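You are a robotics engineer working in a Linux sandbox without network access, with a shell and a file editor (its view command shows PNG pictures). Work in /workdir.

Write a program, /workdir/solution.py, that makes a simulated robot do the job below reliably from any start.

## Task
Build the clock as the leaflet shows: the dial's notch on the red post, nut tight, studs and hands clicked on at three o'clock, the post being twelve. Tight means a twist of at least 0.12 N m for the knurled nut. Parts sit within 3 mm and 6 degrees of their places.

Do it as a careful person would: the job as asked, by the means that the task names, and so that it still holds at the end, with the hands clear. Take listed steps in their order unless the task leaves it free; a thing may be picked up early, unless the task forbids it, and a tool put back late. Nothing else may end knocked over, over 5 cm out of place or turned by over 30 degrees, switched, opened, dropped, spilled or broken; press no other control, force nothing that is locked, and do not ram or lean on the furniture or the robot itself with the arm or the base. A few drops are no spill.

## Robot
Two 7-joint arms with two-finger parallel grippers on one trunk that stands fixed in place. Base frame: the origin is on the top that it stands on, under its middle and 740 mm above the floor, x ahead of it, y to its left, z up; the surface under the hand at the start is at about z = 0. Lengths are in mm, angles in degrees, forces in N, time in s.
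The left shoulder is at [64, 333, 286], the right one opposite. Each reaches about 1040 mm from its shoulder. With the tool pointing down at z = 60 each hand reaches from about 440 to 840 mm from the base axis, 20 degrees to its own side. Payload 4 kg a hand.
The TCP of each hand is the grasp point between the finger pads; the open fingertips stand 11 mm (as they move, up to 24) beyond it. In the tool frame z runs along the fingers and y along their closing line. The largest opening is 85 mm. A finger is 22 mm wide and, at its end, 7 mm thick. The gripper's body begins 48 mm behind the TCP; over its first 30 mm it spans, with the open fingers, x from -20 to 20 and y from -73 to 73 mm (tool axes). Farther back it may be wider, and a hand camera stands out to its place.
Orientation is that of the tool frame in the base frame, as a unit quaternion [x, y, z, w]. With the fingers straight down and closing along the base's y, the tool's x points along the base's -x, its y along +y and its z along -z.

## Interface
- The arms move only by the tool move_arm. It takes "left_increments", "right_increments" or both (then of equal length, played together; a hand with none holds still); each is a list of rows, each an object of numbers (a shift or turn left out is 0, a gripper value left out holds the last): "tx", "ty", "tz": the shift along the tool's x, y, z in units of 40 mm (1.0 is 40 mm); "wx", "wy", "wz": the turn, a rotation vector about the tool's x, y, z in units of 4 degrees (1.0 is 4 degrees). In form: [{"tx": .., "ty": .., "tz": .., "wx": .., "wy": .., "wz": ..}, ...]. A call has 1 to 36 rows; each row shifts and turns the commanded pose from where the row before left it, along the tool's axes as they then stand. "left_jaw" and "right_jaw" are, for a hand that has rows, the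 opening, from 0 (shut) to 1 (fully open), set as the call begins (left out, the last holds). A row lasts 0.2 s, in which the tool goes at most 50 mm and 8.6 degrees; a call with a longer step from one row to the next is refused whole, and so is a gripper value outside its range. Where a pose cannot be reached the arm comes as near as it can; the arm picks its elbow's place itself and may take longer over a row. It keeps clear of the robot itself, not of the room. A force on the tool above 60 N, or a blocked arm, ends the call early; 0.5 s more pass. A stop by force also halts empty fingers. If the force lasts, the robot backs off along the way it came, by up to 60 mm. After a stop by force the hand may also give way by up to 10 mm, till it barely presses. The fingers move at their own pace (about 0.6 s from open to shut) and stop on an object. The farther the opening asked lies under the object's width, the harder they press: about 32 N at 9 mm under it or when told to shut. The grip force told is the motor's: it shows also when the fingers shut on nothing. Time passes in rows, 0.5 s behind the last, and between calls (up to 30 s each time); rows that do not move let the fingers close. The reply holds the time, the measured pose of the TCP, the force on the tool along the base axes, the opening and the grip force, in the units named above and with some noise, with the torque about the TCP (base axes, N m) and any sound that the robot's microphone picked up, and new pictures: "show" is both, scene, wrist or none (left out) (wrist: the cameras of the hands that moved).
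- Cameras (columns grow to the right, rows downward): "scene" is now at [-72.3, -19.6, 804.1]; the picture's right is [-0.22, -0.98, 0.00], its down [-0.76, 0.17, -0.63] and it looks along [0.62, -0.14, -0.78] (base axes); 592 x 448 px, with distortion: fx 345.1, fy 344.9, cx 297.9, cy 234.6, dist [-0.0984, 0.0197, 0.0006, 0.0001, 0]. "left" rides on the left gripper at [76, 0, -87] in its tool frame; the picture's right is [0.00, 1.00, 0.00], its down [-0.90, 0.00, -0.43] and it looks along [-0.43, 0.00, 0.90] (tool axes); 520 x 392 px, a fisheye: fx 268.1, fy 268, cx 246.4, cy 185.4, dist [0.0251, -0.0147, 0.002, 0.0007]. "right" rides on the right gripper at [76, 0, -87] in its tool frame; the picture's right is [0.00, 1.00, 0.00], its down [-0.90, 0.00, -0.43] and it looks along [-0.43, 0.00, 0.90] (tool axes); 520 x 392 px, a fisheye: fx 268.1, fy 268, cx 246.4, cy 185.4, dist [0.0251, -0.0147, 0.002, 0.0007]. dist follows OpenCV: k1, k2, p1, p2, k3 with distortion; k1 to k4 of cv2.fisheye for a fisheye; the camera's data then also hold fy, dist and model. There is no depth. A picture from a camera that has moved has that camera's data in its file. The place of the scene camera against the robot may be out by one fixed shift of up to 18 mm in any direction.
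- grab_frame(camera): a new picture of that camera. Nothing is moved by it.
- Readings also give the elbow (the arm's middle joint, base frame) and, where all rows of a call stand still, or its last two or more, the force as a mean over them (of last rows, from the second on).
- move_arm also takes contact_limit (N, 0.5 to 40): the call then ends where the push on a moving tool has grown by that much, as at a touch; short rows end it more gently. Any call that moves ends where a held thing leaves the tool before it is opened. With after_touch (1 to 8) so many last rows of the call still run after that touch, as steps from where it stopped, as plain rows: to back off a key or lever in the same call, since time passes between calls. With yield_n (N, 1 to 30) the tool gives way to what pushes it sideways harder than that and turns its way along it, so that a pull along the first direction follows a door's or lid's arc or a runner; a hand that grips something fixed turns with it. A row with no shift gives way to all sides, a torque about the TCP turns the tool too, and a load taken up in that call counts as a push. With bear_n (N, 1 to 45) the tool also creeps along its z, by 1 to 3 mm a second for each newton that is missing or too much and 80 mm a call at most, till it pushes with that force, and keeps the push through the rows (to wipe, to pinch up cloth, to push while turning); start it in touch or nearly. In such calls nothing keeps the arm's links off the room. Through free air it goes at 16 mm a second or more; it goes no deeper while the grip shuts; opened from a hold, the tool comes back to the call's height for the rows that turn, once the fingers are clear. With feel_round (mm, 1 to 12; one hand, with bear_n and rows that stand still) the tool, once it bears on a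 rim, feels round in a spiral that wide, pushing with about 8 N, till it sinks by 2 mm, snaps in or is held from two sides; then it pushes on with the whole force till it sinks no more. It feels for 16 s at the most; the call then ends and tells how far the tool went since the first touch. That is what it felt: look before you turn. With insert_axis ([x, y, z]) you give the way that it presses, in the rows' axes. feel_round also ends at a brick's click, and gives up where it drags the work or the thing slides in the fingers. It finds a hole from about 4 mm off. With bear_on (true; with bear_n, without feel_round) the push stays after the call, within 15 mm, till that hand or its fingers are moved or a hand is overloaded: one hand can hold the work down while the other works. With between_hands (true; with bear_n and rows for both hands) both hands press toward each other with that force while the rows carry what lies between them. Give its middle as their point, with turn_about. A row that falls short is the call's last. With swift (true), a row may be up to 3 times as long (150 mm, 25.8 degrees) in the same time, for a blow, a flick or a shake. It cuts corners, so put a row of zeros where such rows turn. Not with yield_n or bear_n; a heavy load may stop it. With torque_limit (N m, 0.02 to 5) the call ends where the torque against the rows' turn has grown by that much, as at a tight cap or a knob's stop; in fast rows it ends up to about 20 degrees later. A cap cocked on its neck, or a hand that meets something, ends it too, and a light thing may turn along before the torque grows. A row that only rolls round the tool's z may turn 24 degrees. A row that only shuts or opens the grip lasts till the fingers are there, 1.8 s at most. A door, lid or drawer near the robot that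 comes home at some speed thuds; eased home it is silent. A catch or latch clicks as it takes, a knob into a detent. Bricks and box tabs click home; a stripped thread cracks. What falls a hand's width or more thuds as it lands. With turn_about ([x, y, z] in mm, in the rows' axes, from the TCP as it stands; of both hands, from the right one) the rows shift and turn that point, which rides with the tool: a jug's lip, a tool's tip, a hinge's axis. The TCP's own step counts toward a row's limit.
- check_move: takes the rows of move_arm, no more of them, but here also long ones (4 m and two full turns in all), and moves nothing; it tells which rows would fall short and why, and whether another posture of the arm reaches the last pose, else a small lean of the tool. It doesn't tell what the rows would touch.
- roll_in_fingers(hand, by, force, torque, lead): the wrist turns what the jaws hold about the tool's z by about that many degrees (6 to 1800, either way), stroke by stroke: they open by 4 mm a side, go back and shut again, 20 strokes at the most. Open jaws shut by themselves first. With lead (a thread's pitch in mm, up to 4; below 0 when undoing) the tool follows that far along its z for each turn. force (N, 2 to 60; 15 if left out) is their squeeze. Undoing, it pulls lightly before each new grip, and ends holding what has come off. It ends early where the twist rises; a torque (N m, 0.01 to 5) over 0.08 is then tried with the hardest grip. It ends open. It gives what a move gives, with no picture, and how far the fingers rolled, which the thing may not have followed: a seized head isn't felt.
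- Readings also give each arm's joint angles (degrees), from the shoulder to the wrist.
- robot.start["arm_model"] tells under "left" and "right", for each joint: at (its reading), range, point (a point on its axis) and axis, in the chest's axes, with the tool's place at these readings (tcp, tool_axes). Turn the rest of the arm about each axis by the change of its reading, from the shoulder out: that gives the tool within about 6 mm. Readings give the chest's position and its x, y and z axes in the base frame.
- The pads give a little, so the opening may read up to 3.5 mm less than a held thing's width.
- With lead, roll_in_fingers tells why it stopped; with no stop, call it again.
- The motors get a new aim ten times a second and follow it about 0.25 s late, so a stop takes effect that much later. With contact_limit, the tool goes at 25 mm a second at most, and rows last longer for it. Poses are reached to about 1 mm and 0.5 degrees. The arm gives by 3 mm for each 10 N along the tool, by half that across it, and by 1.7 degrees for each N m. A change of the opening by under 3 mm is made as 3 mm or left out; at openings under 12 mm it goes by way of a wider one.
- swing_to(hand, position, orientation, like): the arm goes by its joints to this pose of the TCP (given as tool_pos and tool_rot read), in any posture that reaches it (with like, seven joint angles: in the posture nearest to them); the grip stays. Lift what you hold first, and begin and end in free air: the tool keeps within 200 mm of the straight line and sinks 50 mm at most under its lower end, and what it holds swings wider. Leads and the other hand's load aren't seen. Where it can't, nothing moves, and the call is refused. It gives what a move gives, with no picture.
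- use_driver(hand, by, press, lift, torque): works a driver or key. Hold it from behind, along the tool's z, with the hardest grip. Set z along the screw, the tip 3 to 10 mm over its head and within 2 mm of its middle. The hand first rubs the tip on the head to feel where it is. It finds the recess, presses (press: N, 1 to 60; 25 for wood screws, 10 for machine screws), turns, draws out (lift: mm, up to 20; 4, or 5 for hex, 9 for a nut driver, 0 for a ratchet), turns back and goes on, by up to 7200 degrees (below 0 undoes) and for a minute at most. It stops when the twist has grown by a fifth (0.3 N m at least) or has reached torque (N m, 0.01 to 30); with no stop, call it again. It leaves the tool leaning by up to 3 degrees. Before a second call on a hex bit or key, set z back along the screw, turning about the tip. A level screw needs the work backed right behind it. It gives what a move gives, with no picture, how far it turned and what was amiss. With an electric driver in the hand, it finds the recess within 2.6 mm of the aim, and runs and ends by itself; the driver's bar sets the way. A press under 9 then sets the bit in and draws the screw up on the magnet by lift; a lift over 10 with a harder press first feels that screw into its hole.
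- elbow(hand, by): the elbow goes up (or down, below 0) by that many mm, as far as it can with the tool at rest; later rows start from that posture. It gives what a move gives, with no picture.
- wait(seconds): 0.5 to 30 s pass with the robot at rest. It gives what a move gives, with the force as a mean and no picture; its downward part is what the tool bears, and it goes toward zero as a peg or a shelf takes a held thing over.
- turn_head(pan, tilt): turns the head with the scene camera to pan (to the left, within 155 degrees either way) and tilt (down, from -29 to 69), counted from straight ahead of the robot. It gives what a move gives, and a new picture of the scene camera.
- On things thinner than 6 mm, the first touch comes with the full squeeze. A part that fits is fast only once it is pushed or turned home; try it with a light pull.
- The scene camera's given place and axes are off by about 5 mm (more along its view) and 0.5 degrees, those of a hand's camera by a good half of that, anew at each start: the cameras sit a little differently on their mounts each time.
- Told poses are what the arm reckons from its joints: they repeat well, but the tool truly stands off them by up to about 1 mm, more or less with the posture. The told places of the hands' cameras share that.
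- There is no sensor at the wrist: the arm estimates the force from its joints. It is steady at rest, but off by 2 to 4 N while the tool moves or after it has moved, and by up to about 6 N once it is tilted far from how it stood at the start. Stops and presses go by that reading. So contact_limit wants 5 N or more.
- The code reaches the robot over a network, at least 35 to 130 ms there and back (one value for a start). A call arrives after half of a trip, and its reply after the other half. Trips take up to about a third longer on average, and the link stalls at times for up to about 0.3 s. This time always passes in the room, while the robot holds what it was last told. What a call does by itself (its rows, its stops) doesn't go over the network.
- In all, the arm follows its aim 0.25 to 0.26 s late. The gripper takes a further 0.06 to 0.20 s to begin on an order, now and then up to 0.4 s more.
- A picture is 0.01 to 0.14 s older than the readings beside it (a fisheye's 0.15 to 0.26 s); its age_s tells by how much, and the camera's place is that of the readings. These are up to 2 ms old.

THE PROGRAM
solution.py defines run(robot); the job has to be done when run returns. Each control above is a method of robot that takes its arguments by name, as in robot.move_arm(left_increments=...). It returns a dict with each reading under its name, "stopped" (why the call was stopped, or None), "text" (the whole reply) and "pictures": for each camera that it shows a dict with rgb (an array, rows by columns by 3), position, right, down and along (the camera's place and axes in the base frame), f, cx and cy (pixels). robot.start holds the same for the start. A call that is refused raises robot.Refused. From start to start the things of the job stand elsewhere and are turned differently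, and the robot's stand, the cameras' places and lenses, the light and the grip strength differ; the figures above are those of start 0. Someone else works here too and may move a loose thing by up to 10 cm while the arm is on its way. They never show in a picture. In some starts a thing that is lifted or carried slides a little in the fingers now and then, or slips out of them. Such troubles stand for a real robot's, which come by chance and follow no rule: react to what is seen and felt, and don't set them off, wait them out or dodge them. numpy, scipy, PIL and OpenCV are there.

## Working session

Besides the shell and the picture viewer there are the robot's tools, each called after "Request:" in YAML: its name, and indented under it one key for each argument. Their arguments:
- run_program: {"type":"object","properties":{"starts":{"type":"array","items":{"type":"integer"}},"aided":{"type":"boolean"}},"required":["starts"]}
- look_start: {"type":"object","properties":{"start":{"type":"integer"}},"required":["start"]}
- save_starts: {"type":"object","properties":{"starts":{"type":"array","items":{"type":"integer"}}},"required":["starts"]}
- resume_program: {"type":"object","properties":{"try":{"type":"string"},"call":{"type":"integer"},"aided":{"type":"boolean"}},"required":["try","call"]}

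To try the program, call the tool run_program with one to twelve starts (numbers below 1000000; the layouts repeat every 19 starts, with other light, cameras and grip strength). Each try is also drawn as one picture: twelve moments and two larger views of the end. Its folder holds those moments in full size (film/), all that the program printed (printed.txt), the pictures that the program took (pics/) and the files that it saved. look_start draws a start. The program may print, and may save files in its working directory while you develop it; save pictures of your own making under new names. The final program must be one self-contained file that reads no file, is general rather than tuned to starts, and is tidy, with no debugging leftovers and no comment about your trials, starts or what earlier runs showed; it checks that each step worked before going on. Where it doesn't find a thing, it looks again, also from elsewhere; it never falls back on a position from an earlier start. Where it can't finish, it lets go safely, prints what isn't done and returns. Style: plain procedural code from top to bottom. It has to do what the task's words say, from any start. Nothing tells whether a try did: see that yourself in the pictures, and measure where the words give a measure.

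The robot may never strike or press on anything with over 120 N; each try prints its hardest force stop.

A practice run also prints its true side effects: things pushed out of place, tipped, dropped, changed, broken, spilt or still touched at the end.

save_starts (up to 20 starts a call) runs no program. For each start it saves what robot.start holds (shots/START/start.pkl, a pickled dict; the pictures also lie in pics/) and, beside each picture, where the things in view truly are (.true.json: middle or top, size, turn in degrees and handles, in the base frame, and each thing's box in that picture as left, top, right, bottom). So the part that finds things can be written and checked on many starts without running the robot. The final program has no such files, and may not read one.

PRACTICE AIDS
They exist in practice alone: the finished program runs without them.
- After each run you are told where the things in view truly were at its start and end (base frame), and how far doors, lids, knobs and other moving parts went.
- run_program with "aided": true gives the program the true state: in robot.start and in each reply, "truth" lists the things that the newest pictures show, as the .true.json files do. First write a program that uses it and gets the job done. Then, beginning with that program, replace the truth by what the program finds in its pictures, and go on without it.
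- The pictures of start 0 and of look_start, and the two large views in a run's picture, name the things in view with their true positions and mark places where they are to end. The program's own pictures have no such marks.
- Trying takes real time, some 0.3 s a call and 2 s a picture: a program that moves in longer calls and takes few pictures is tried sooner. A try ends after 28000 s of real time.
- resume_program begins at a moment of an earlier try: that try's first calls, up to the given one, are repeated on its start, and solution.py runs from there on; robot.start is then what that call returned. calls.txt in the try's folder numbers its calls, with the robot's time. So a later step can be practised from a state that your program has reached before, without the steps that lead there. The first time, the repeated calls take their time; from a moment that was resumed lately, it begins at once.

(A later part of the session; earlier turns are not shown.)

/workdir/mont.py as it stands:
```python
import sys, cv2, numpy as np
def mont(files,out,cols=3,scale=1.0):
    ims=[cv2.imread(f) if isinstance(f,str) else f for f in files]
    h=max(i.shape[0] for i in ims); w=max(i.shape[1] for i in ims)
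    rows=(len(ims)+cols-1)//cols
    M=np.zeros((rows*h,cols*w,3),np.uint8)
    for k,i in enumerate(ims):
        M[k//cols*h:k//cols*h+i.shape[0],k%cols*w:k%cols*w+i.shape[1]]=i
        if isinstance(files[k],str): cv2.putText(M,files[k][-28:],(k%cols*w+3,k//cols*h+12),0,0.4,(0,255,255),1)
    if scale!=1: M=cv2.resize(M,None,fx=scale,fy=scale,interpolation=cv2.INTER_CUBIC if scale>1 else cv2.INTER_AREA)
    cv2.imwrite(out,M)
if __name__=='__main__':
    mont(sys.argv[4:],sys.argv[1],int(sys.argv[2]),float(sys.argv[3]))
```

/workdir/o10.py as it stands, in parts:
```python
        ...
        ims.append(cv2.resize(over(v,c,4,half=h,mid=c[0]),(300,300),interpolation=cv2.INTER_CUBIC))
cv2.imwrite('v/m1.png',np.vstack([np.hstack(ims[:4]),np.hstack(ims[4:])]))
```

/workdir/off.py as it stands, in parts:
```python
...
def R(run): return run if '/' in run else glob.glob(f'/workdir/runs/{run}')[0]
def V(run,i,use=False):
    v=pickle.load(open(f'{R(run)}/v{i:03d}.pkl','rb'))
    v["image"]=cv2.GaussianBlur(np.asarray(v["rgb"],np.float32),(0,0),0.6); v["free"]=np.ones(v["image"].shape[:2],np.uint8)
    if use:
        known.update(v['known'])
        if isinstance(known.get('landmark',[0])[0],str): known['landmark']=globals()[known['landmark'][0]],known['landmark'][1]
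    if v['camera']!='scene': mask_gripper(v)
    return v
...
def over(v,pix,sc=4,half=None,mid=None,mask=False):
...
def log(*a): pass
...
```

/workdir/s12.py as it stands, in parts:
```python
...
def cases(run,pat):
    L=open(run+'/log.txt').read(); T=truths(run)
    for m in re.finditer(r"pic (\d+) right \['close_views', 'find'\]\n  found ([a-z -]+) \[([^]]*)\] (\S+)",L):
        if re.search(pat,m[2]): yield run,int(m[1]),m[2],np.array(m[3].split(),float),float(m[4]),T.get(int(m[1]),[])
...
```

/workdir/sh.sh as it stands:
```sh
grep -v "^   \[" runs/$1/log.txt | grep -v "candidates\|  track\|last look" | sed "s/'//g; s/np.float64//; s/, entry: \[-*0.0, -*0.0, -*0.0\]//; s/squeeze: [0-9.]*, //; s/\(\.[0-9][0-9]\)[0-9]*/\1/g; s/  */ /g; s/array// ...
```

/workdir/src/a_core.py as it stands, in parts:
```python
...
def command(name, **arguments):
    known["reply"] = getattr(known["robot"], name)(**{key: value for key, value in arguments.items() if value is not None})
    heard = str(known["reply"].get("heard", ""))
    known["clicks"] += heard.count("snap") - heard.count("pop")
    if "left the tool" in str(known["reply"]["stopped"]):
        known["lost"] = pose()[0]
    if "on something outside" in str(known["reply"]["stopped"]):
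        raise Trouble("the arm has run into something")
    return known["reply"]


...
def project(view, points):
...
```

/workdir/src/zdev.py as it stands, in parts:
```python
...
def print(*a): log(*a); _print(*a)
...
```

Request:
run_program:
  starts: [323,324,325,327,328,329,331,332,334,337]
  aided: true

```text
start 323: the program ran to its end; ended at 817 s after 473 calls; force stops 0; side effects: none; picture: runs/090_start323/film.png
truly, at the start (base frame, mm): clock jig middle [583.0, -328.0, 38.0], turned 134.0 degrees; clock movement middle [527.0, -117.0, 30.0], turned -41.0 degrees; rubber washer middle [498.0, -69.0, 17.0], turned 134.0 degrees; poured dial middle [744.0, -485.0, 39.0], turned 99.0 degrees; brass washer middle [464.0, -33.0, 17.0], turned 134.0 degrees; knurled nut middle [523.0, -193.0, 10.0], turned 104.0 degrees; hour stud middle [431.0, -137.0, 13.0], turned -152.0 degrees; hour stud middle [543.0, -53.0, 13.0], turned 35.0 degrees; hour stud middle [491.0, -30.0, 13.0], turned 170.0 degrees; hour stud middle [474.0, 3.0, 13.0], turned 62.0 degrees; hour hand middle [417.0, -204.0, 21.0], turned 134.0 degrees; minute hand middle [371.0, -236.0, 21.0], turned 44.0 degrees; leaflet middle [471.0, -609.0, 133.0], turned 138.0 degrees; clock work board middle [603.0, -309.0, 18.0], turned 134.0 degrees
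truly, at the end (base frame, mm): clock jig middle [583.0, -329.0, 38.0], turned 134.0 degrees; clock movement middle [587.0, -325.0, 60.0], turned 134.0 degrees; rubber washer middle [587.0, -325.0, 54.0], turned 3.0 degrees; poured dial middle [587.0, -324.0, 58.0], turned 135.0 degrees; brass washer middle [587.0, -324.0, 62.0], turned 20.0 degrees; knurled nut middle [587.0, -325.0, 66.0], turned 52.0 degrees; hour stud middle [636.0, -275.0, 62.0], turned 30.0 degrees; hour stud middle [538.0, -275.0, 62.0], turned 39.0 degrees; hour stud middle [538.0, -373.0, 62.0], turned 171.0 degrees; hour stud middle [635.0, -373.0, 62.0], turned 145.0 degrees; hour hand middle [577.0, -314.0, 74.0], turned 135.0 degrees; minute hand middle [569.0, -341.0, 81.0], turned 133.0 degrees; clock work board middle [603.0, -309.0, 18.0], turned 134.0 degrees
all done

start 324: the program ran to its end; ended at 280 s after 194 calls; force stops 0; side effects: none; picture: runs/090_start324/film.png
truly, at the start (base frame, mm): clock jig middle [618.0, -343.0, 38.0], turned 137.0 degrees; clock movement middle [368.0, -83.0, 30.0], turned -152.0 degrees; rubber washer middle [522.0, -108.0, 17.0], turned 135.0 degrees; poured dial middle [773.0, -521.0, 39.0], turned 100.0 degrees; brass washer middle [486.0, -72.0, 17.0], turned 135.0 degrees; knurled nut middle [551.0, -241.0, 10.0], turned -134.0 degrees; hour stud middle [552.0, -92.0, 13.0], turned -133.0 degrees; hour stud middle [498.0, -137.0, 13.0], turned -16.0 degrees; hour stud middle [404.0, -145.0, 13.0], turned 29.0 degrees; hour stud middle [392.0, -8.0, 7.0], turned -125.0 degrees; hour hand middle [442.0, -244.0, 21.0], turned 135.0 degrees; minute hand middle [396.0, -277.0, 21.0], turned 45.0 degrees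; leaflet middle [446.0, -555.0, 133.0], turned 135.0 degrees; clock work board middle [629.0, -346.0, 18.0], turned 135.0 degrees
truly, at the end (base frame, mm): clock jig middle [618.0, -343.0, 38.0], turned 137.0 degrees; clock movement middle [622.0, -338.0, 60.0], turned 47.0 degrees; rubber washer middle [621.0, -338.0, 54.0], turned 20.0 degrees; poured dial middle [622.0, -338.0, 58.0], turned 138.0 degrees; brass washer middle [543.0, -187.0, 13.0], turned 20.0 degrees; knurled nut middle [551.0, -241.0, 10.0], turned -134.0 degrees; hour stud middle [552.0, -92.0, 13.0], turned -133.0 degrees; hour stud middle [498.0, -137.0, 13.0], turned -16.0 degrees; hour stud middle [404.0, -145.0, 13.0], turned 29.0 degrees; hour stud middle [392.0, -8.0, 7.0], turned -125.0 degrees; hour hand middle [442.0, -244.0, 21.0], turned 135.0 degrees; minute hand middle [396.0, -277.0, 21.0], turned 45.0 degrees; clock work board middle [629.0, -346.0, 18.0], turned 135.0 degrees; leaflet middle [446.0, -555.0, 133.0], turned 135.0 degrees
Stopped: the brass washer is nowhere in sight ['movement', 'rubber washer', 'dial']

start 325: the program ran to its end; ended at 863 s after 502 calls; force stops 0; side effects: none; picture: runs/090_start325/film.png
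truly, at the start (base frame, mm): clock jig middle [591.0, -339.0, 38.0], turned 134.0 degrees; clock movement middle [660.0, -218.0, 30.0], turned 134.0 degrees; rubber washer middle [506.0, -80.0, 17.0], turned 134.0 degrees; poured dial middle [752.0, -496.0, 39.0], turned 99.0 degrees; brass washer middle [471.0, -44.0, 17.0], turned 134.0 degrees; knurled nut middle [501.0, -217.0, 10.0], turned -46.0 degrees; hour stud middle [540.0, -121.0, 13.0], turned 57.0 degrees; hour stud middle [446.0, -63.0, 13.0], turned -2.0 degrees; hour stud middle [476.0, -16.0, 13.0], turned 156.0 degrees; hour stud middle [364.0, -87.0, 13.0], turned -26.0 degrees; hour hand middle [425.0, -215.0, 21.0], turned 134.0 degrees; minute hand middle [379.0, -247.0, 21.0], turned 44.0 degrees; leaflet middle [473.0, -615.0, 133.0], turned 141.0 degrees; clock work board middle [611.0, -319.0, 18.0], turned 134.0 degrees
truly, at the end (base frame, mm): clock jig middle [591.0, -339.0, 38.0], turned 134.0 degrees; clock movement middle [595.0, -335.0, 60.0], turned -46.0 degrees; rubber washer middle [594.0, -335.0, 54.0], turned 11.0 degrees; poured dial middle [595.0, -335.0, 58.0], turned 135.0 degrees; brass washer middle [595.0, -335.0, 62.0], turned 1.0 degrees; knurled nut middle [595.0, -335.0, 66.0], turned -96.0 degrees; hour stud middle [547.0, -286.0, 62.0], turned -33.0 degrees; hour stud middle [643.0, -385.0, 62.0], turned 79.0 degrees; hour stud middle [644.0, -287.0, 62.0], turned 124.0 degrees; hour stud middle [546.0, -384.0, 62.0], turned -34.0 degrees; hour hand middle [585.0, -324.0, 74.0], turned 135.0 degrees; minute hand middle [578.0, -351.0, 81.0], turned 134.0 degrees; clock work board middle [611.0, -319.0, 18.0], turned 134.0 degrees
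all done

start 327: the program ran to its end; ended at 826 s after 452 calls; force stops 0; side effects: none; picture: runs/090_start327/film.png
truly, at the start (base frame, mm): clock jig middle [645.0, -473.0, 38.0], turned 135.0 degrees; clock movement middle [680.0, -310.0, 30.0], turned 43.0 degrees; rubber washer middle [557.0, -214.0, 17.0], turned 135.0 degrees; poured dial middle [808.0, -627.0, 39.0], turned 100.0 degrees; brass washer middle [521.0, -179.0, 17.0], turned 135.0 degrees; knurled nut middle [602.0, -361.0, 10.0], turned -148.0 degrees; hour stud middle [578.0, -267.0, 13.0], turned 80.0 degrees; hour stud middle [539.0, -174.0, 13.0], turned 161.0 degrees; hour stud middle [509.0, -224.0, 13.0], turned -88.0 degrees; hour stud middle [474.0, -177.0, 13.0], turned -171.0 degrees; hour hand middle [477.0, -351.0, 21.0], turned 135.0 degrees; minute hand middle [432.0, -383.0, 21.0], turned 45.0 degrees; leaflet middle [424.0, -640.0, 133.0], turned 140.0 degrees; clock work board middle [665.0, -453.0, 18.0], turned 135.0 degrees
truly, at the end (base frame, mm): clock jig middle [644.0, -473.0, 38.0], turned 135.0 degrees; poured dial middle [648.0, -469.0, 58.0], turned 134.0 degrees; brass washer middle [648.0, -469.0, 62.0], turned 170.0 degrees; knurled nut middle [648.0, -468.0, 66.0], turned 80.0 degrees; hour stud middle [697.0, -420.0, 62.0], turned -92.0 degrees; hour stud middle [599.0, -517.0, 62.0], turned 166.0 degrees; hour stud middle [696.0, -518.0, 62.0], turned 32.0 degrees; hour stud middle [600.0, -419.0, 62.0], turned 88.0 degrees; hour hand middle [638.0, -458.0, 74.0], turned 134.0 degrees; minute hand middle [631.0, -485.0, 81.0], turned 135.0 degrees; clock work board middle [665.0, -453.0, 18.0], turned 135.0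 degrees; leaflet middle [424.0, -640.0, 133.0], turned 140.0 degrees
all done

start 328: the program ran to its end; ended at 801 s after 448 calls; force stops 0; side effects: none; picture: runs/090_start328/film.png
truly, at the start (base frame, mm): clock jig middle [653.0, -436.0, 38.0], turned -129.0 degrees; clock movement middle [719.0, -251.0, 30.0], turned 122.0 degrees; rubber washer middle [592.0, -178.0, 17.0], turned 135.0 degrees; poured dial middle [843.0, -592.0, 39.0], turned 100.0 degrees; brass washer middle [557.0, -143.0, 17.0], turned 135.0 degrees; knurled nut middle [614.0, -288.0, 10.0], turned -87.0 degrees; hour stud middle [511.0, -259.0, 13.0], turned 140.0 degrees; hour stud middle [622.0, -150.0, 13.0], turned 108.0 degrees; hour stud middle [486.0, -225.0, 13.0], turned -39.0 degrees; hour stud middle [527.0, -118.0, 13.0], turned 17.0 degrees; hour hand middle [513.0, -315.0, 21.0], turned 135.0 degrees; minute hand middle [467.0, -347.0, 21.0], turned 45.0 degrees; leaflet middle [514.0, -680.0, 133.0], turned 138.0 degrees; clock work board middle [700.0, -417.0, 18.0], turned 135.0 degrees
truly, at the end (base frame, mm): clock jig middle [654.0, -436.0, 38.0], turned -129.0 degrees; rubber washer middle [649.0, -432.0, 54.0], turned 6.0 degrees; poured dial middle [648.0, -432.0, 58.0], turned -129.0 degrees; brass washer middle [648.0, -431.0, 62.0], turned 9.0 degrees; knurled nut middle [648.0, -432.0, 66.0], turned -125.0 degrees; hour stud middle [691.0, -378.0, 62.0], turned -25.0 degrees; hour stud middle [702.0, -475.0, 62.0], turned -161.0 degrees; hour stud middle [594.0, -388.0, 62.0], turned -120.0 degrees; hour stud middle [605.0, -485.0, 62.0], turned -48.0 degrees; hour hand middle [639.0, -443.0, 74.0], turned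 -130.0 degrees; minute hand middle [667.0, -447.0, 81.0], turned -129.0 degrees; clock work board middle [700.0, -417.0, 18.0], turned 135.0 degrees; leaflet middle [514.0, -680.0, 133.0], turned 138.0 degrees
all done

start 329: the program ran to its end; ended at 932 s after 497 calls; force stops 0; side effects: none; picture: runs/090_start329/film.png
truly, at the start (base frame, mm): clock jig middle [639.0, -385.0, 38.0], turned 135.0 degrees; clock movement middle [621.0, -163.0, 30.0], turned -171.0 degrees; rubber washer middle [549.0, -127.0, 17.0], turned 135.0 degrees; poured dial middle [803.0, -538.0, 39.0], turned 100.0 degrees; brass washer middle [513.0, -92.0, 17.0], turned 135.0 degrees; knurled nut middle [523.0, -245.0, 10.0], turned -86.0 degrees; hour stud middle [535.0, -187.0, 13.0], turned 91.0 degrees; hour stud middle [424.0, -190.0, 13.0], turned -129.0 degrees; hour stud middle [520.0, -153.0, 13.0], turned 124.0 degrees; hour stud middle [398.0, -114.0, 13.0], turned -101.0 degrees; hour hand middle [470.0, -264.0, 21.0], turned 135.0 degrees; minute hand middle [425.0, -297.0, 21.0], turned 45.0 degrees; leaflet middle [400.0, -553.0, 133.0], turned 135.0 degrees; clock work board middle [659.0, -364.0, 18.0], turned 135.0 degrees
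truly, at the end (base frame, mm): clock jig middle [639.0, -385.0, 38.0], turned 135.0 degrees; clock movement middle [643.0, -381.0, 60.0], turned 45.0 degrees; rubber washer middle [643.0, -382.0, 54.0], turned 22.0 degrees; poured dial middle [643.0, -382.0, 58.0], turned 135.0 degrees; brass washer middle [643.0, -381.0, 62.0], turned 2.0 degrees; knurled nut middle [643.0, -381.0, 66.0], turned -128.0 degrees; hour stud middle [692.0, -333.0, 62.0], turned -90.0 degrees; hour stud middle [692.0, -431.0, 62.0], turned -38.0 degrees; hour stud middle [594.0, -430.0, 62.0], turned 118.0 degrees; hour stud middle [595.0, -333.0, 62.0], turned 158.0 degrees; hour hand middle [633.0, -371.0, 74.0], turned 136.0 degrees; minute hand middle [626.0, -398.0, 81.0], turned 134.0 degrees; clock work board middle [659.0, -364.0, 18.0], turned 135.0 degrees; leaflet middle [400.0, -553.0, 133.0], turned 135.0 degrees
all done

start 331: the program ran to its end; ended at 816 s after 465 calls; force stops 0; side effects: none; picture: runs/090_start331/film.png
truly, at the start (base frame, mm): clock jig middle [680.0, -437.0, 38.0], turned 135.0 degrees; clock movement middle [393.0, -257.0, 30.0], turned 7.0 degrees; rubber washer middle [592.0, -179.0, 17.0], turned 135.0 degrees; poured dial middle [843.0, -592.0, 39.0], turned 100.0 degrees; brass washer middle [557.0, -143.0, 17.0], turned 135.0 degrees; knurled nut middle [614.0, -317.0, 10.0], turned -79.0 degrees; hour stud middle [652.0, -204.0, 13.0], turned -4.0 degrees; hour stud middle [530.0, -164.0, 13.0], turned 90.0 degrees; hour stud middle [549.0, -208.0, 13.0], turned 85.0 degrees; hour stud middle [494.0, -115.0, 13.0], turned 152.0 degrees; hour hand middle [513.0, -315.0, 21.0], turned 135.0 degrees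; minute hand middle [467.0, -348.0, 21.0], turned 45.0 degrees; leaflet middle [509.0, -630.0, 133.0], turned 136.0 degrees
truly, at the end (base frame, mm): clock jig middle [680.0, -437.0, 38.0], turned 135.0 degrees; clock movement middle [684.0, -432.0, 60.0], turned -135.0 degrees; rubber washer middle [684.0, -432.0, 54.0], turned 12.0 degrees; poured dial middle [684.0, -432.0, 58.0], turned 135.0 degrees; brass washer middle [684.0, -432.0, 62.0], turned -23.0 degrees; knurled nut middle [684.0, -432.0, 66.0], turned -174.0 degrees; hour stud middle [636.0, -481.0, 62.0], turned -14.0 degrees; hour stud middle [733.0, -383.0, 62.0], turned -91.0 degrees; hour stud middle [733.0, -481.0, 62.0], turned 173.0 degrees; hour stud middle [635.0, -383.0, 62.0], turned 53.0 degrees; hour hand middle [674.0, -422.0, 74.0], turned 135.0 degrees; minute hand middle [668.0, -450.0, 81.0], turned 137.0 degrees; clock work board middle [700.0, -417.0, 18.0], turned 135.0 degrees; leaflet middle [509.0, -630.0, 133.0], turned 136.0 degrees
all done

start 332: the program ran to its end; ended at 866 s after 502 calls; force stops 0; side effects: none; picture: runs/090_start332/film.png
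truly, at the start (base frame, mm): clock jig middle [680.0, -437.0, 38.0], turned 135.0 degrees; clock movement middle [705.0, -234.0, 30.0], turned -15.0 degrees; rubber washer middle [592.0, -179.0, 17.0], turned 135.0 degrees; poured dial middle [843.0, -592.0, 39.0], turned 100.0 degrees; brass washer middle [557.0, -143.0, 17.0], turned 135.0 degrees; knurled nut middle [622.0, -337.0, 10.0], turned -9.0 degrees; hour stud middle [557.0, -280.0, 13.0], turned -157.0 degrees; hour stud middle [518.0, -266.0, 13.0], turned -78.0 degrees; hour stud middle [535.0, -186.0, 13.0], turned 73.0 degrees; hour stud middle [467.0, -95.0, 7.0], turned 85.0 degrees; hour hand middle [513.0, -315.0, 21.0], turned 135.0 degrees; minute hand middle [467.0, -348.0, 21.0], turned 45.0 degrees; leaflet middle [496.0, -629.0, 133.0], turned 133.0 degrees; clock work board middle [700.0, -417.0, 18.0], turned 135.0 degrees
truly, at the end (base frame, mm): clock jig middle [680.0, -437.0, 38.0], turned 135.0 degrees; clock movement middle [685.0, -433.0, 60.0], turned 135.0 degrees; rubber washer middle [685.0, -433.0, 54.0], turned 12.0 degrees; poured dial middle [685.0, -433.0, 58.0], turned 135.0 degrees; brass washer middle [685.0, -434.0, 62.0], turned -10.0 degrees; knurled nut middle [685.0, -433.0, 66.0], turned -127.0 degrees; hour stud middle [733.0, -482.0, 62.0], turned -78.0 degrees; hour stud middle [734.0, -385.0, 62.0], turned 127.0 degrees; hour stud middle [636.0, -482.0, 62.0], turned 74.0 degrees; hour stud middle [636.0, -385.0, 62.0], turned -14.0 degrees; hour hand middle [675.0, -423.0, 74.0], turned 134.0 degrees; minute hand middle [668.0, -451.0, 81.0], turned 137.0 degrees; clock work board middle [700.0, -417.0, 18.0], turned 135.0 degrees; leaflet middle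 [496.0, -629.0, 133.0], turned 133.0 degrees
all done

start 334: the program ran to its end; ended at 885 s after 486 calls; force stops 0; side effects: none; picture: runs/090_start334/film.png
truly, at the start (base frame, mm): clock jig middle [666.0, -414.0, 38.0], turned 135.0 degrees; clock movement middle [790.0, -312.0, 30.0], turned 176.0 degrees; rubber washer middle [581.0, -155.0, 17.0], turned 135.0 degrees; poured dial middle [828.0, -570.0, 39.0], turned 100.0 degrees; brass washer middle [546.0, -119.0, 17.0], turned 135.0 degrees; knurled nut middle [562.0, -262.0, 10.0], turned -60.0 degrees; hour stud middle [533.0, -269.0, 13.0], turned -50.0 degrees; hour stud middle [503.0, -237.0, 13.0], turned -11.0 degrees; hour stud middle [520.0, -125.0, 13.0], turned 20.0 degrees; hour stud middle [456.0, -209.0, 13.0], turned -128.0 degrees; hour hand middle [500.0, -291.0, 21.0], turned 135.0 degrees; minute hand middle [454.0, -323.0, 21.0], turned 45.0 degrees; leaflet middle [502.0, -636.0, 133.0], turned 130.0 degrees; clock work board middle [687.0, -394.0, 18.0], turned 135.0 degrees
truly, at the end (base frame, mm): clock jig middle [666.0, -414.0, 38.0], turned 135.0 degrees; clock movement middle [670.0, -410.0, 60.0], turned -45.0 degrees; rubber washer middle [670.0, -410.0, 54.0], turned 14.0 degrees; poured dial middle [670.0, -409.0, 58.0], turned 135.0 degrees; brass washer middle [670.0, -409.0, 62.0], turned 3.0 degrees; knurled nut middle [670.0, -410.0, 66.0], turned -54.0 degrees; hour stud middle [719.0, -458.0, 62.0], turned 51.0 degrees; hour stud middle [622.0, -458.0, 62.0], turned -118.0 degrees; hour stud middle [621.0, -361.0, 62.0], turned -79.0 degrees; hour stud middle [719.0, -361.0, 62.0], turned 53.0 degrees; hour hand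 middle [660.0, -400.0, 74.0], turned 136.0 degrees; minute hand middle [653.0, -426.0, 81.0], turned 133.0 degrees; clock work board middle [687.0, -394.0, 18.0], turned 135.0 degrees; leaflet middle [502.0, -636.0, 133.0], turned 130.0 degrees
all done

start 337: the program ran to its end; ended at 127 s after 86 calls; force stops 0; side effects: none; picture: runs/090_start337/film.png
truly, at the start (base frame, mm): clock jig middle [726.0, -394.0, 38.0], turned -46.0 degrees; clock movement middle [377.0, -269.0, 30.0], turned 80.0 degrees; rubber washer middle [592.0, -178.0, 17.0], turned 135.0 degrees; poured dial middle [843.0, -592.0, 39.0], turned 100.0 degrees; brass washer middle [557.0, -143.0, 17.0], turned 135.0 degrees; knurled nut middle [575.0, -319.0, 10.0], turned -28.0 degrees; hour stud middle [607.0, -242.0, 13.0], turned -14.0 degrees; hour stud middle [481.0, -213.0, 13.0], turned 24.0 degrees; hour stud middle [521.0, -167.0, 13.0], turned -43.0 degrees; hour stud middle [436.0, -174.0, 13.0], turned -73.0 degrees; hour hand middle [513.0, -315.0, 21.0], turned 135.0 degrees; minute hand middle [467.0, -347.0, 21.0], turned 45.0 degrees; leaflet middle [439.0, -556.0, 133.0], turned 140.0 degrees; clock work board middle [700.0, -417.0, 18.0], turned 135.0 degrees
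truly, at the end (base frame, mm): clock jig middle [726.0, -394.0, 38.0], turned -46.0 degrees; clock movement middle [780.0, -521.0, 40.0], turned 83.0 degrees; rubber washer middle [592.0, -178.0, 17.0], turned 135.0 degrees; poured dial middle [843.0, -592.0, 39.0], turned 100.0 degrees; brass washer middle [557.0, -143.0, 17.0], turned 135.0 degrees; knurled nut middle [575.0, -319.0, 10.0], turned -28.0 degrees; hour stud middle [607.0, -242.0, 13.0], turned -14.0 degrees; hour stud middle [481.0, -213.0, 13.0], turned 24.0 degrees; hour stud middle [521.0, -167.0, 13.0], turned -43.0 degrees; hour stud middle [436.0, -174.0, 13.0], turned -73.0 degrees; hour hand middle [513.0, -315.0, 21.0], turned 135.0 degrees; minute hand middle [467.0, -347.0, 21.0], turned 45.0 degrees; clock work board middle [700.0, -417.0, 18.0], turned 135.0 degrees; leaflet middle [439.0, -556.0, 133.0], turned 140.0 degrees
Stopped: the movement is nowhere in sight []
```

```bash
cd /workdir; cp sol_089.py solution.py; f() { grep -v "^   \[" runs/$1/log.txt | grep -v "last look" | sed "s/'//g; s/np.float64//g; s/\(\.[0-9][0-9]\)[0-9]*/\1/g; s/  */ /g" | cut -c1-170; }; f 090_start337 | sed -n '4,26p'; echo ------; f 090_start324 | sed -n '/mark dial/,$p' | head -50; echo; for s in 323 325 327 328 329 331 332 334; do f 090_start$s | awk '/^MOVED/{printf "\n%s: ", $0; n=0} /^ track/{if(n<4){printf " %s", $NF}; n++}' ; done
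```

```text
== mark survey call 16
MOVED movement [ 12.27 -47.6 0. 12.56]
 candidates movement [(0.15, [333.0, 122.0, 9.0]), (0.04, [-6.0, -91.0, 9.0]), (0.04, [46.0, -17.0, 9.0]), (0.04, [45.0, -48.0, 9.0]), (0.04, [353.0, 101.0, 10.0]), (0.03
 found movement [ 377.27 -270.1 5.48 79.92 -0.05 0.12] 0.97
 grasp ({lean: 0, yaw: 180.0, offset: [0.0, 0.0, 28.2], tips: 8.5, entry: [-0.0, -0.0, 0.0], squeeze: 9, room: 3, opening: 69}, (-100.08))
 in hand movement [-0.13 0. ] 0.88 true -0.65
 track [ 0.16 -1.06 0. 3.11] 0.06
 track [ 0.17 -0.68 0. 1.22] 0.72
 candidates movement [(0.07, [-117.0, 27.0, 10.0]), (0.05, [-123.0, 64.0, 10.0]), (0.04, [-204.0, 42.0, 10.0]), (0.04, [-149.0, -54.0, 10.0]), (0.04, [-1.0, -95.0, 10.0])
 found upturned movement [ 766.21 -514.67 -10.1 312.44 9.05 -9.83] 0.26
 found upturned movement [ 755.41 -528.71 18.08 316.17 -3.88 -3.46] 0.26
 candidates movement [(0.04, [-6.0, -91.0, 9.0]), (0.04, [46.0, -46.0, 9.0]), (0.04, [46.0, -18.0, 9.0]), (0.03, [296.0, -59.0, 11.0]), (0.03, [-3.0, 51.0, 9.0]), (0.03, 
 candidates movement [(0.05, [47.0, -22.0, 9.0]), (0.02, [83.0, -35.0, 10.0]), (0.02, [3.0, 37.0, 9.0]), (0.02, [210.0, 118.0, 10.0])]
 found upturned movement [ 683.39 -351.99 -2.04 494.34 -1.12 1.62] 0.31
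 candidates movement [(0.09, [-131.0, 69.0, 10.0]), (0.08, [-124.0, 27.0, 9.0]), (0.04, [-94.0, 25.0, 10.0]), (0.04, [-170.0, -64.0, 9.0]), (0.04, [-130.0, -6.0, 10.0]), 
 found movement [ 761.93 -518.62 18.32 51.74 -18.5 3.41] 0.21
 candidates movement [(0.05, [-129.0, 27.0, 10.0]), (0.05, [-146.0, -51.0, 10.0]), (0.04, [-131.0, 56.0, 9.0]), (0.04, [-129.0, -12.0, 10.0]), (0.03, [-98.0, 30.0, 10.0])
 found upturned movement [ 766.07 -522.1 -16.43 315.23 -3.33 -22.97] 0.32
 found upturned movement [ 810.84 -493.07 -2.75 283.98 1.88 -4.57] 0.20
 candidates movement [(0.02, [299.0, -58.0, 12.0]), (0.02, [215.0, 117.0, 10.0]), (0.02, [354.0, -19.0, 10.0]), (0.02, [211.0, 53.0, 10.0]), (0.02, [295.0, 24.0, 10.0]), 
 candidates movement [(0.12, [-116.0, 62.0, 10.0]), (0.11, [-112.0, 29.0, 9.0]), (0.04, [-279.0, 145.0, 10.0]), (0.04, [-190.0, 33.0, 9.0]), (0.04, [1.0, -95.0, 9.0]), (0
 candidates movement [(0.08, [-129.0, 27.0, 10.0]), (0.07, [-122.0, 55.0, 9.0]), (0.05, [-188.0, -77.0, 10.0]), (0.05, [246.0, -72.0, 12.0]), (0.04, [-208.0, 45.0, 10.0])
 found movement [ 762.31 -518.98 17. 52.25 -11.24 5.89] 0.25
------
== mark dial call 136
 candidates brass washer [(0.22, [129.0, -18.0, 10.0]), (0.13, [296.0, -92.0, 11.0]), (0.07, [403.0, -70.0, 10.0]), (0.05, [306.0, 19.0, 10.0]), (0.04, [243.0, -54.0, 10.
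 found nut [ 551. -240.99 7.1 0. ] 0.94
 found brass washer [486.55 -72.59 14.61 0. ] 0.85
 grasp ({lean: 0, yaw: 314.9, offset: [0.0, 0.0, 21.2], tips: -3, entry: [0.0, -0.0, 0.0], squeeze: 9, room: 3, opening: 26}, (-45.05))
 candidates brass washer [(0.23, [130.0, -18.0, 10.0]), (0.06, [404.0, -70.0, 10.0]), (0.04, [306.0, 19.0, 10.0]), (0.04, [238.0, -55.0, 10.0]), (0.03, [237.0, -124.0, 10
 found nut [ 551.19 -241.11 7.04 0. ] 0.94
 found stud [393.01 -7.77 0.8 0. ] 0.73
 candidates brass washer [(0.23, [129.0, -18.0, 10.0]), (0.04, [304.0, 19.0, 10.0]), (0.02, [205.0, -13.0, 10.0]), (0.02, [325.0, -13.0, 10.0]), (0.01, [126.0, -29.0, 10.
 candidates brass washer [(0.21, [130.0, -19.0, 10.0]), (0.06, [238.0, -122.0, 10.0]), (0.06, [241.0, -53.0, 10.0]), (0.02, [303.0, 20.0, 11.0]), (0.02, [172.0, -49.0, 10
 found lying stud [550.87 -91.59 10.06 325.69] 0.37
 found lying stud [ 500.02 -137.91 6.11 152.69] 0.40
 candidates brass washer [(0.23, [130.0, -18.0, 10.0]), (0.1, [239.0, -57.0, 10.0]), (0.02, [241.0, -51.0, 10.0]), (0.01, [221.0, -23.0, 10.0]), (0.01, [205.0, -22.0, 10.
 candidates brass washer [(0.06, [239.0, -53.0, 10.0]), (0.06, [230.0, -123.0, 10.0]), (0.05, [297.0, 18.0, 10.0]), (0.03, [409.0, -72.0, 10.0]), (0.02, [171.0, -52.0, 10
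 found lying stud [ 402.44 -145.53 7. 30.94] 0.58
 candidates brass washer [(0.01, [-251.0, 60.0, 10.0]), (0.01, [-266.0, 36.0, 10.0]), (0.01, [-193.0, 23.0, 10.0]), (0.01, [-211.0, 62.0, 10.0]), (0.01, [-231.0, -8.0, 10
 candidates brass washer [(0.19, [130.0, -18.0, 11.0]), (0.07, [12.0, 83.0, 61.0]), (0.06, [238.0, -123.0, 10.0]), (0.06, [241.0, -53.0, 10.0]), (0.03, [16.0, 20.0, 61.0]
 found lying stud [ 567.52 -396.47 58.57 229.45] 0.43
Stopped: the brass washer is nowhere in sight [movement, rubber washer, dial]

 0.63 1.0 0.93 0.97
MOVED dial [ 1.6 56.03 0. -5.31]:  0.11 1.0 0.98 1.0
MOVED brass washer [78.09 25.64 0. 0.78]:  0.01 0.98 0.80 0.79 0.63 1.0
MOVED rubber washer [ 81.99 -38.52 0. -10.28]:  0.06 0.96 0.92 1.0
MOVED studs [52.47 5.04 0. 19.23]:  0.07 0.12 0.95 0.8
MOVED movement [-13.15 -75.99 0. 17.77]:  0.05 1.0 0.62 1.0
MOVED hour hand [-96.98 -5.01 0. -10.06]:  0.07 0.76 0.87 0.89 0.63 1.0 0.92 1.0
MOVED dial [-6.7 48.21 0. 2.58]:  0.05 1.0 0.98 1.0
MOVED nut [80.08 44.61 0. 7.22]:  0.01 0.98 0.88 0.9
MOVED movement [-57.14 43.16 0. 8.77]:  0.11 1.0 0.63 1.0
MOVED nut [-51.83 -16. 0. -5.52]:  0.12 0.97 0.83 0.82
MOVED movement [50.16 2.98 0. -1.16]:  0.05 0.19 1.0 0.61
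MOVED brass washer [ 87.15 -11.01 0. 9.13]:  0.01 0.98 0.88 0.82 0.62 1.0 0.96 0.98
MOVED dial [-55.1 -57.91 0. 4.59]:  0.05 1.0 0.91 0.97
MOVED hour hand [ 3.54 -39.17 0. 2.92]:  0.03 0.88 0.80 0.86 0.63 1.0 0.94 0.84
MOVED dial [-12.89 -34.4 0. 18.48]:  0.06 1.0 0.83 0.86
MOVED hour hand [-91.07 -1.16 0. 1.63]:  0.16 0.77 0.91 0.92
```

```bash
cd /workdir; grep -o "^pic [0-9]*\|brass washer [^;]*" runs/090_start324/truth.txt | paste - - | awk '{k=$5$6$7$8$9; if(k!=p) print; p=k}' | tail -5; grep "left the tool" runs/090_start324/log.txt runs/090_start337/log.txt | cut -c1-170; grep -B7 "left the tool" runs/090_start337/log.txt | cut -c1-150; cat > o9.py <<'EOF'
from off import *
import re
run='090_start324'
L=open(R(run)+'/log.txt').read()
i=L.index('left the tool', L.index('mark dial'))
pics=[int(m.group(1)) for m in re.finditer(r'pic (\d+) right',L[i:])]
ims=[]
for n in pics:
    v=V(run,n,True); px=project(v,np.array([[543,-187,13.]]))
    if 20<px[0,0]<500 and 20<px[0,1]<370 and v['free'][int(px[0,1]),int(px[0,0])]:
        im=over(v,px+40,sc=5,half=30,mid=px[0]); cv2.putText(im,str(n),(5,20),0,0.7,(0,0,255),2); ims.append(im)
ims=ims[:8]; ims+=[np.zeros_like(ims[0])]*(-len(ims)%4)
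cv2.imwrite('v/m1.png',np.vstack([np.hstack(ims[k:k+4]) for k in range(0,len(ims),4)])); print(pics)
EOF
python o9.py
```

```text
pic 1	brass washer [486.0, -72.0, 17.0] y135.0 t0
pic 40	brass washer [543.0, -187.0, 13.0] y20.0 t90
runs/090_start337/log.txt:   [35] t58 {right: 11} p[707.5, -440.3, 208.7] e[ 17.2  -1.9 -51.3] F[0.4, -1.3, 0.0] g47.2/0.1 stopped in row 6 (right hand): the held thing l
   [30] t53 {right: 6} p[582.4, -371.5, 67.9] e[ 0.3 -0.6 -0.2] F[0.6, -0.6, 0.6] g55.9/42.1  
   [31] t55 {right: 5} p[581.6, -370.9, 124.7] e[-0.5  0.  -0.3] F[0.9, -0.9, -0.3] g55.9/42.6  
   [32] pic 12 right ['carry_aside', 'bring_over']
  in hand movement [-0.13  0.  ] 0.8823529411764706 true -0.6519377703534428
   [33] t57 {right: 6} p[734.5, -445.9, 125.2] e[0.  0.4 0.2] F[0.3, -0.6, 0.0] g55.9/41.7  
   [34] pic 13 right ['bring_over', 'fetch']
  track [ 0.16 -1.06  0.    3.11] 0.0661764705882353
   [35] t58 {right: 11} p[707.5, -440.3, 208.7] e[ 17.2  -1.9 -51.3] F[0.4, -1.3, 0.0] g47.2/0.1 stopped in row 6 (right hand): the held thing left thTraceback (most recent call last):
  File "/workdir/o9.py", line 5, in <module>
    i=L.index('left the tool', L.index('mark dial'))
ValueError: substring not found
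```

View /workdir/v/m1.png

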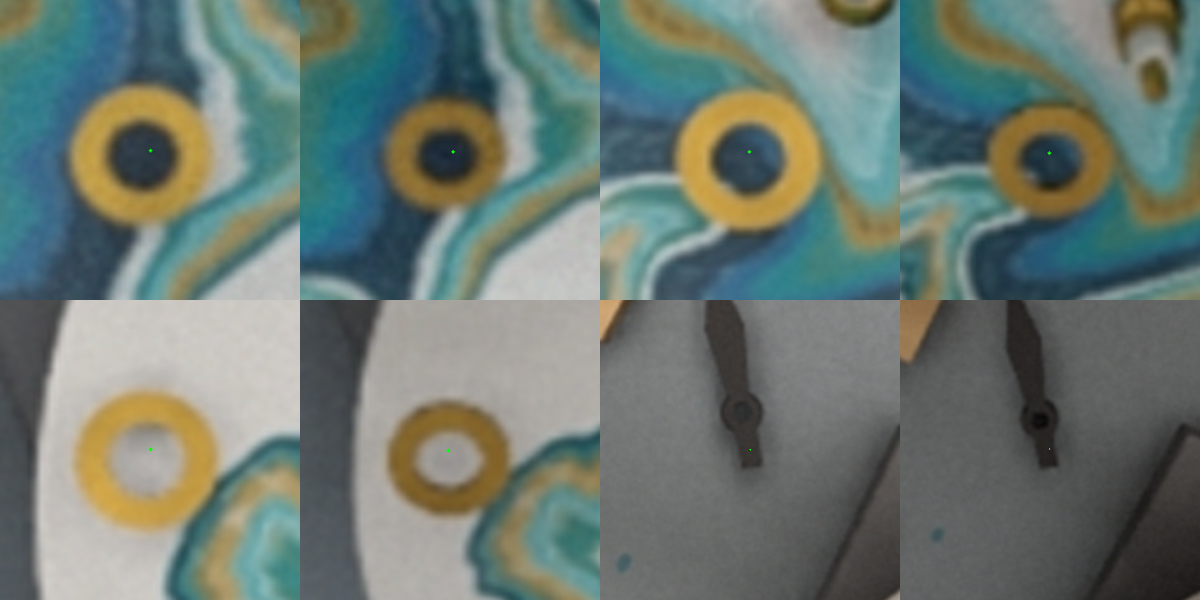

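```bash
cd /workdir; sed -n '/mark dial/,$p' runs/090_start324/log.txt | sed -n '14,32p' | grep "^   \[" | cut -c1-170; sed -i "s/^i=L.index.*/i=L.index('pic 40 right')-3/" o9.py; python o9.py
```

```text
   [147] t224 {right: 15, right_jaw: 0.31} p[485.8, -72.7, 69.2] e[-0.7 -0.1 -0. ] F[1.0, 0.1, 0.6] g26.4/0.0  
   [148] pic 39 right ['pick_up', 'take']
   [149] t224 {right: 1} p[486.9, -72.8, 51.0] e[ 0.4 -0.2 -0.2] F[1.5, 1.3, 0.3] g26.4/0.1  
   [150] t226 {right: 3, cl: 6} p[485.6, -72.4, 44.4] e[-0.5  0.  -0. ] F[1.3, 0.6, 0.0] g26.4/0.1  
   [151] t227 {right: 3, cl: 6} p[486.7, -72.0, 37.0] e[ 0.1  0.5 -0.3] F[0.4, 0.2, 0.1] g26.4/0.0  
   [152] t228 {right: 3, right_jaw: 0.08} p[486.7, -71.9, 37.0] e[ 0.1  0.6 -0.3] F[0.5, 0.5, -0.4] g16.0/26.0  
   [153] t230 {right: 5} p[486.7, -71.9, 72.0] e[0.1 0.6 0.7] F[0.6, 0.7, -0.3] g16.0/26.3  
   [154] t233 {right: 16} p[545.5, -186.4, 72.0] e[ 0.5 -0.   0.7] F[0.5, 0.5, 1.1] g1.6/8.5  
   [155] t236 {right: 8, right_jaw: 1.0} p[469.9, -151.7, 189.8] e[-0.9 -0.2 -0.2] F[-0.1, 0.7, 0.4] g85.2/0.0  
   [156] pic 40 right ['look_out', 'guesses']
   [157] t239 {right: 15, right_jaw: 1.0} p[587.3, -290.6, 119.3] e[ 0.  -0.1 -0.7] F[0.5, 0.6, 0.6] g85.2/0.1  
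   [158] pic 41 right ['close_views', 'find']
   [159] t241 {right: 4} p[550.5, -241.3, 120.6] e[-0.3  0.3  0.6] F[1.3, 0.0, -1.0] g85.2/0.0  
   [160] pic 42 right ['close_views', 'find']
[40, 41, 42, 43, 44, 45, 46, 47, 48, 49, 50, 51, 52, 53, 54, 55, 56, 57, 58]
```

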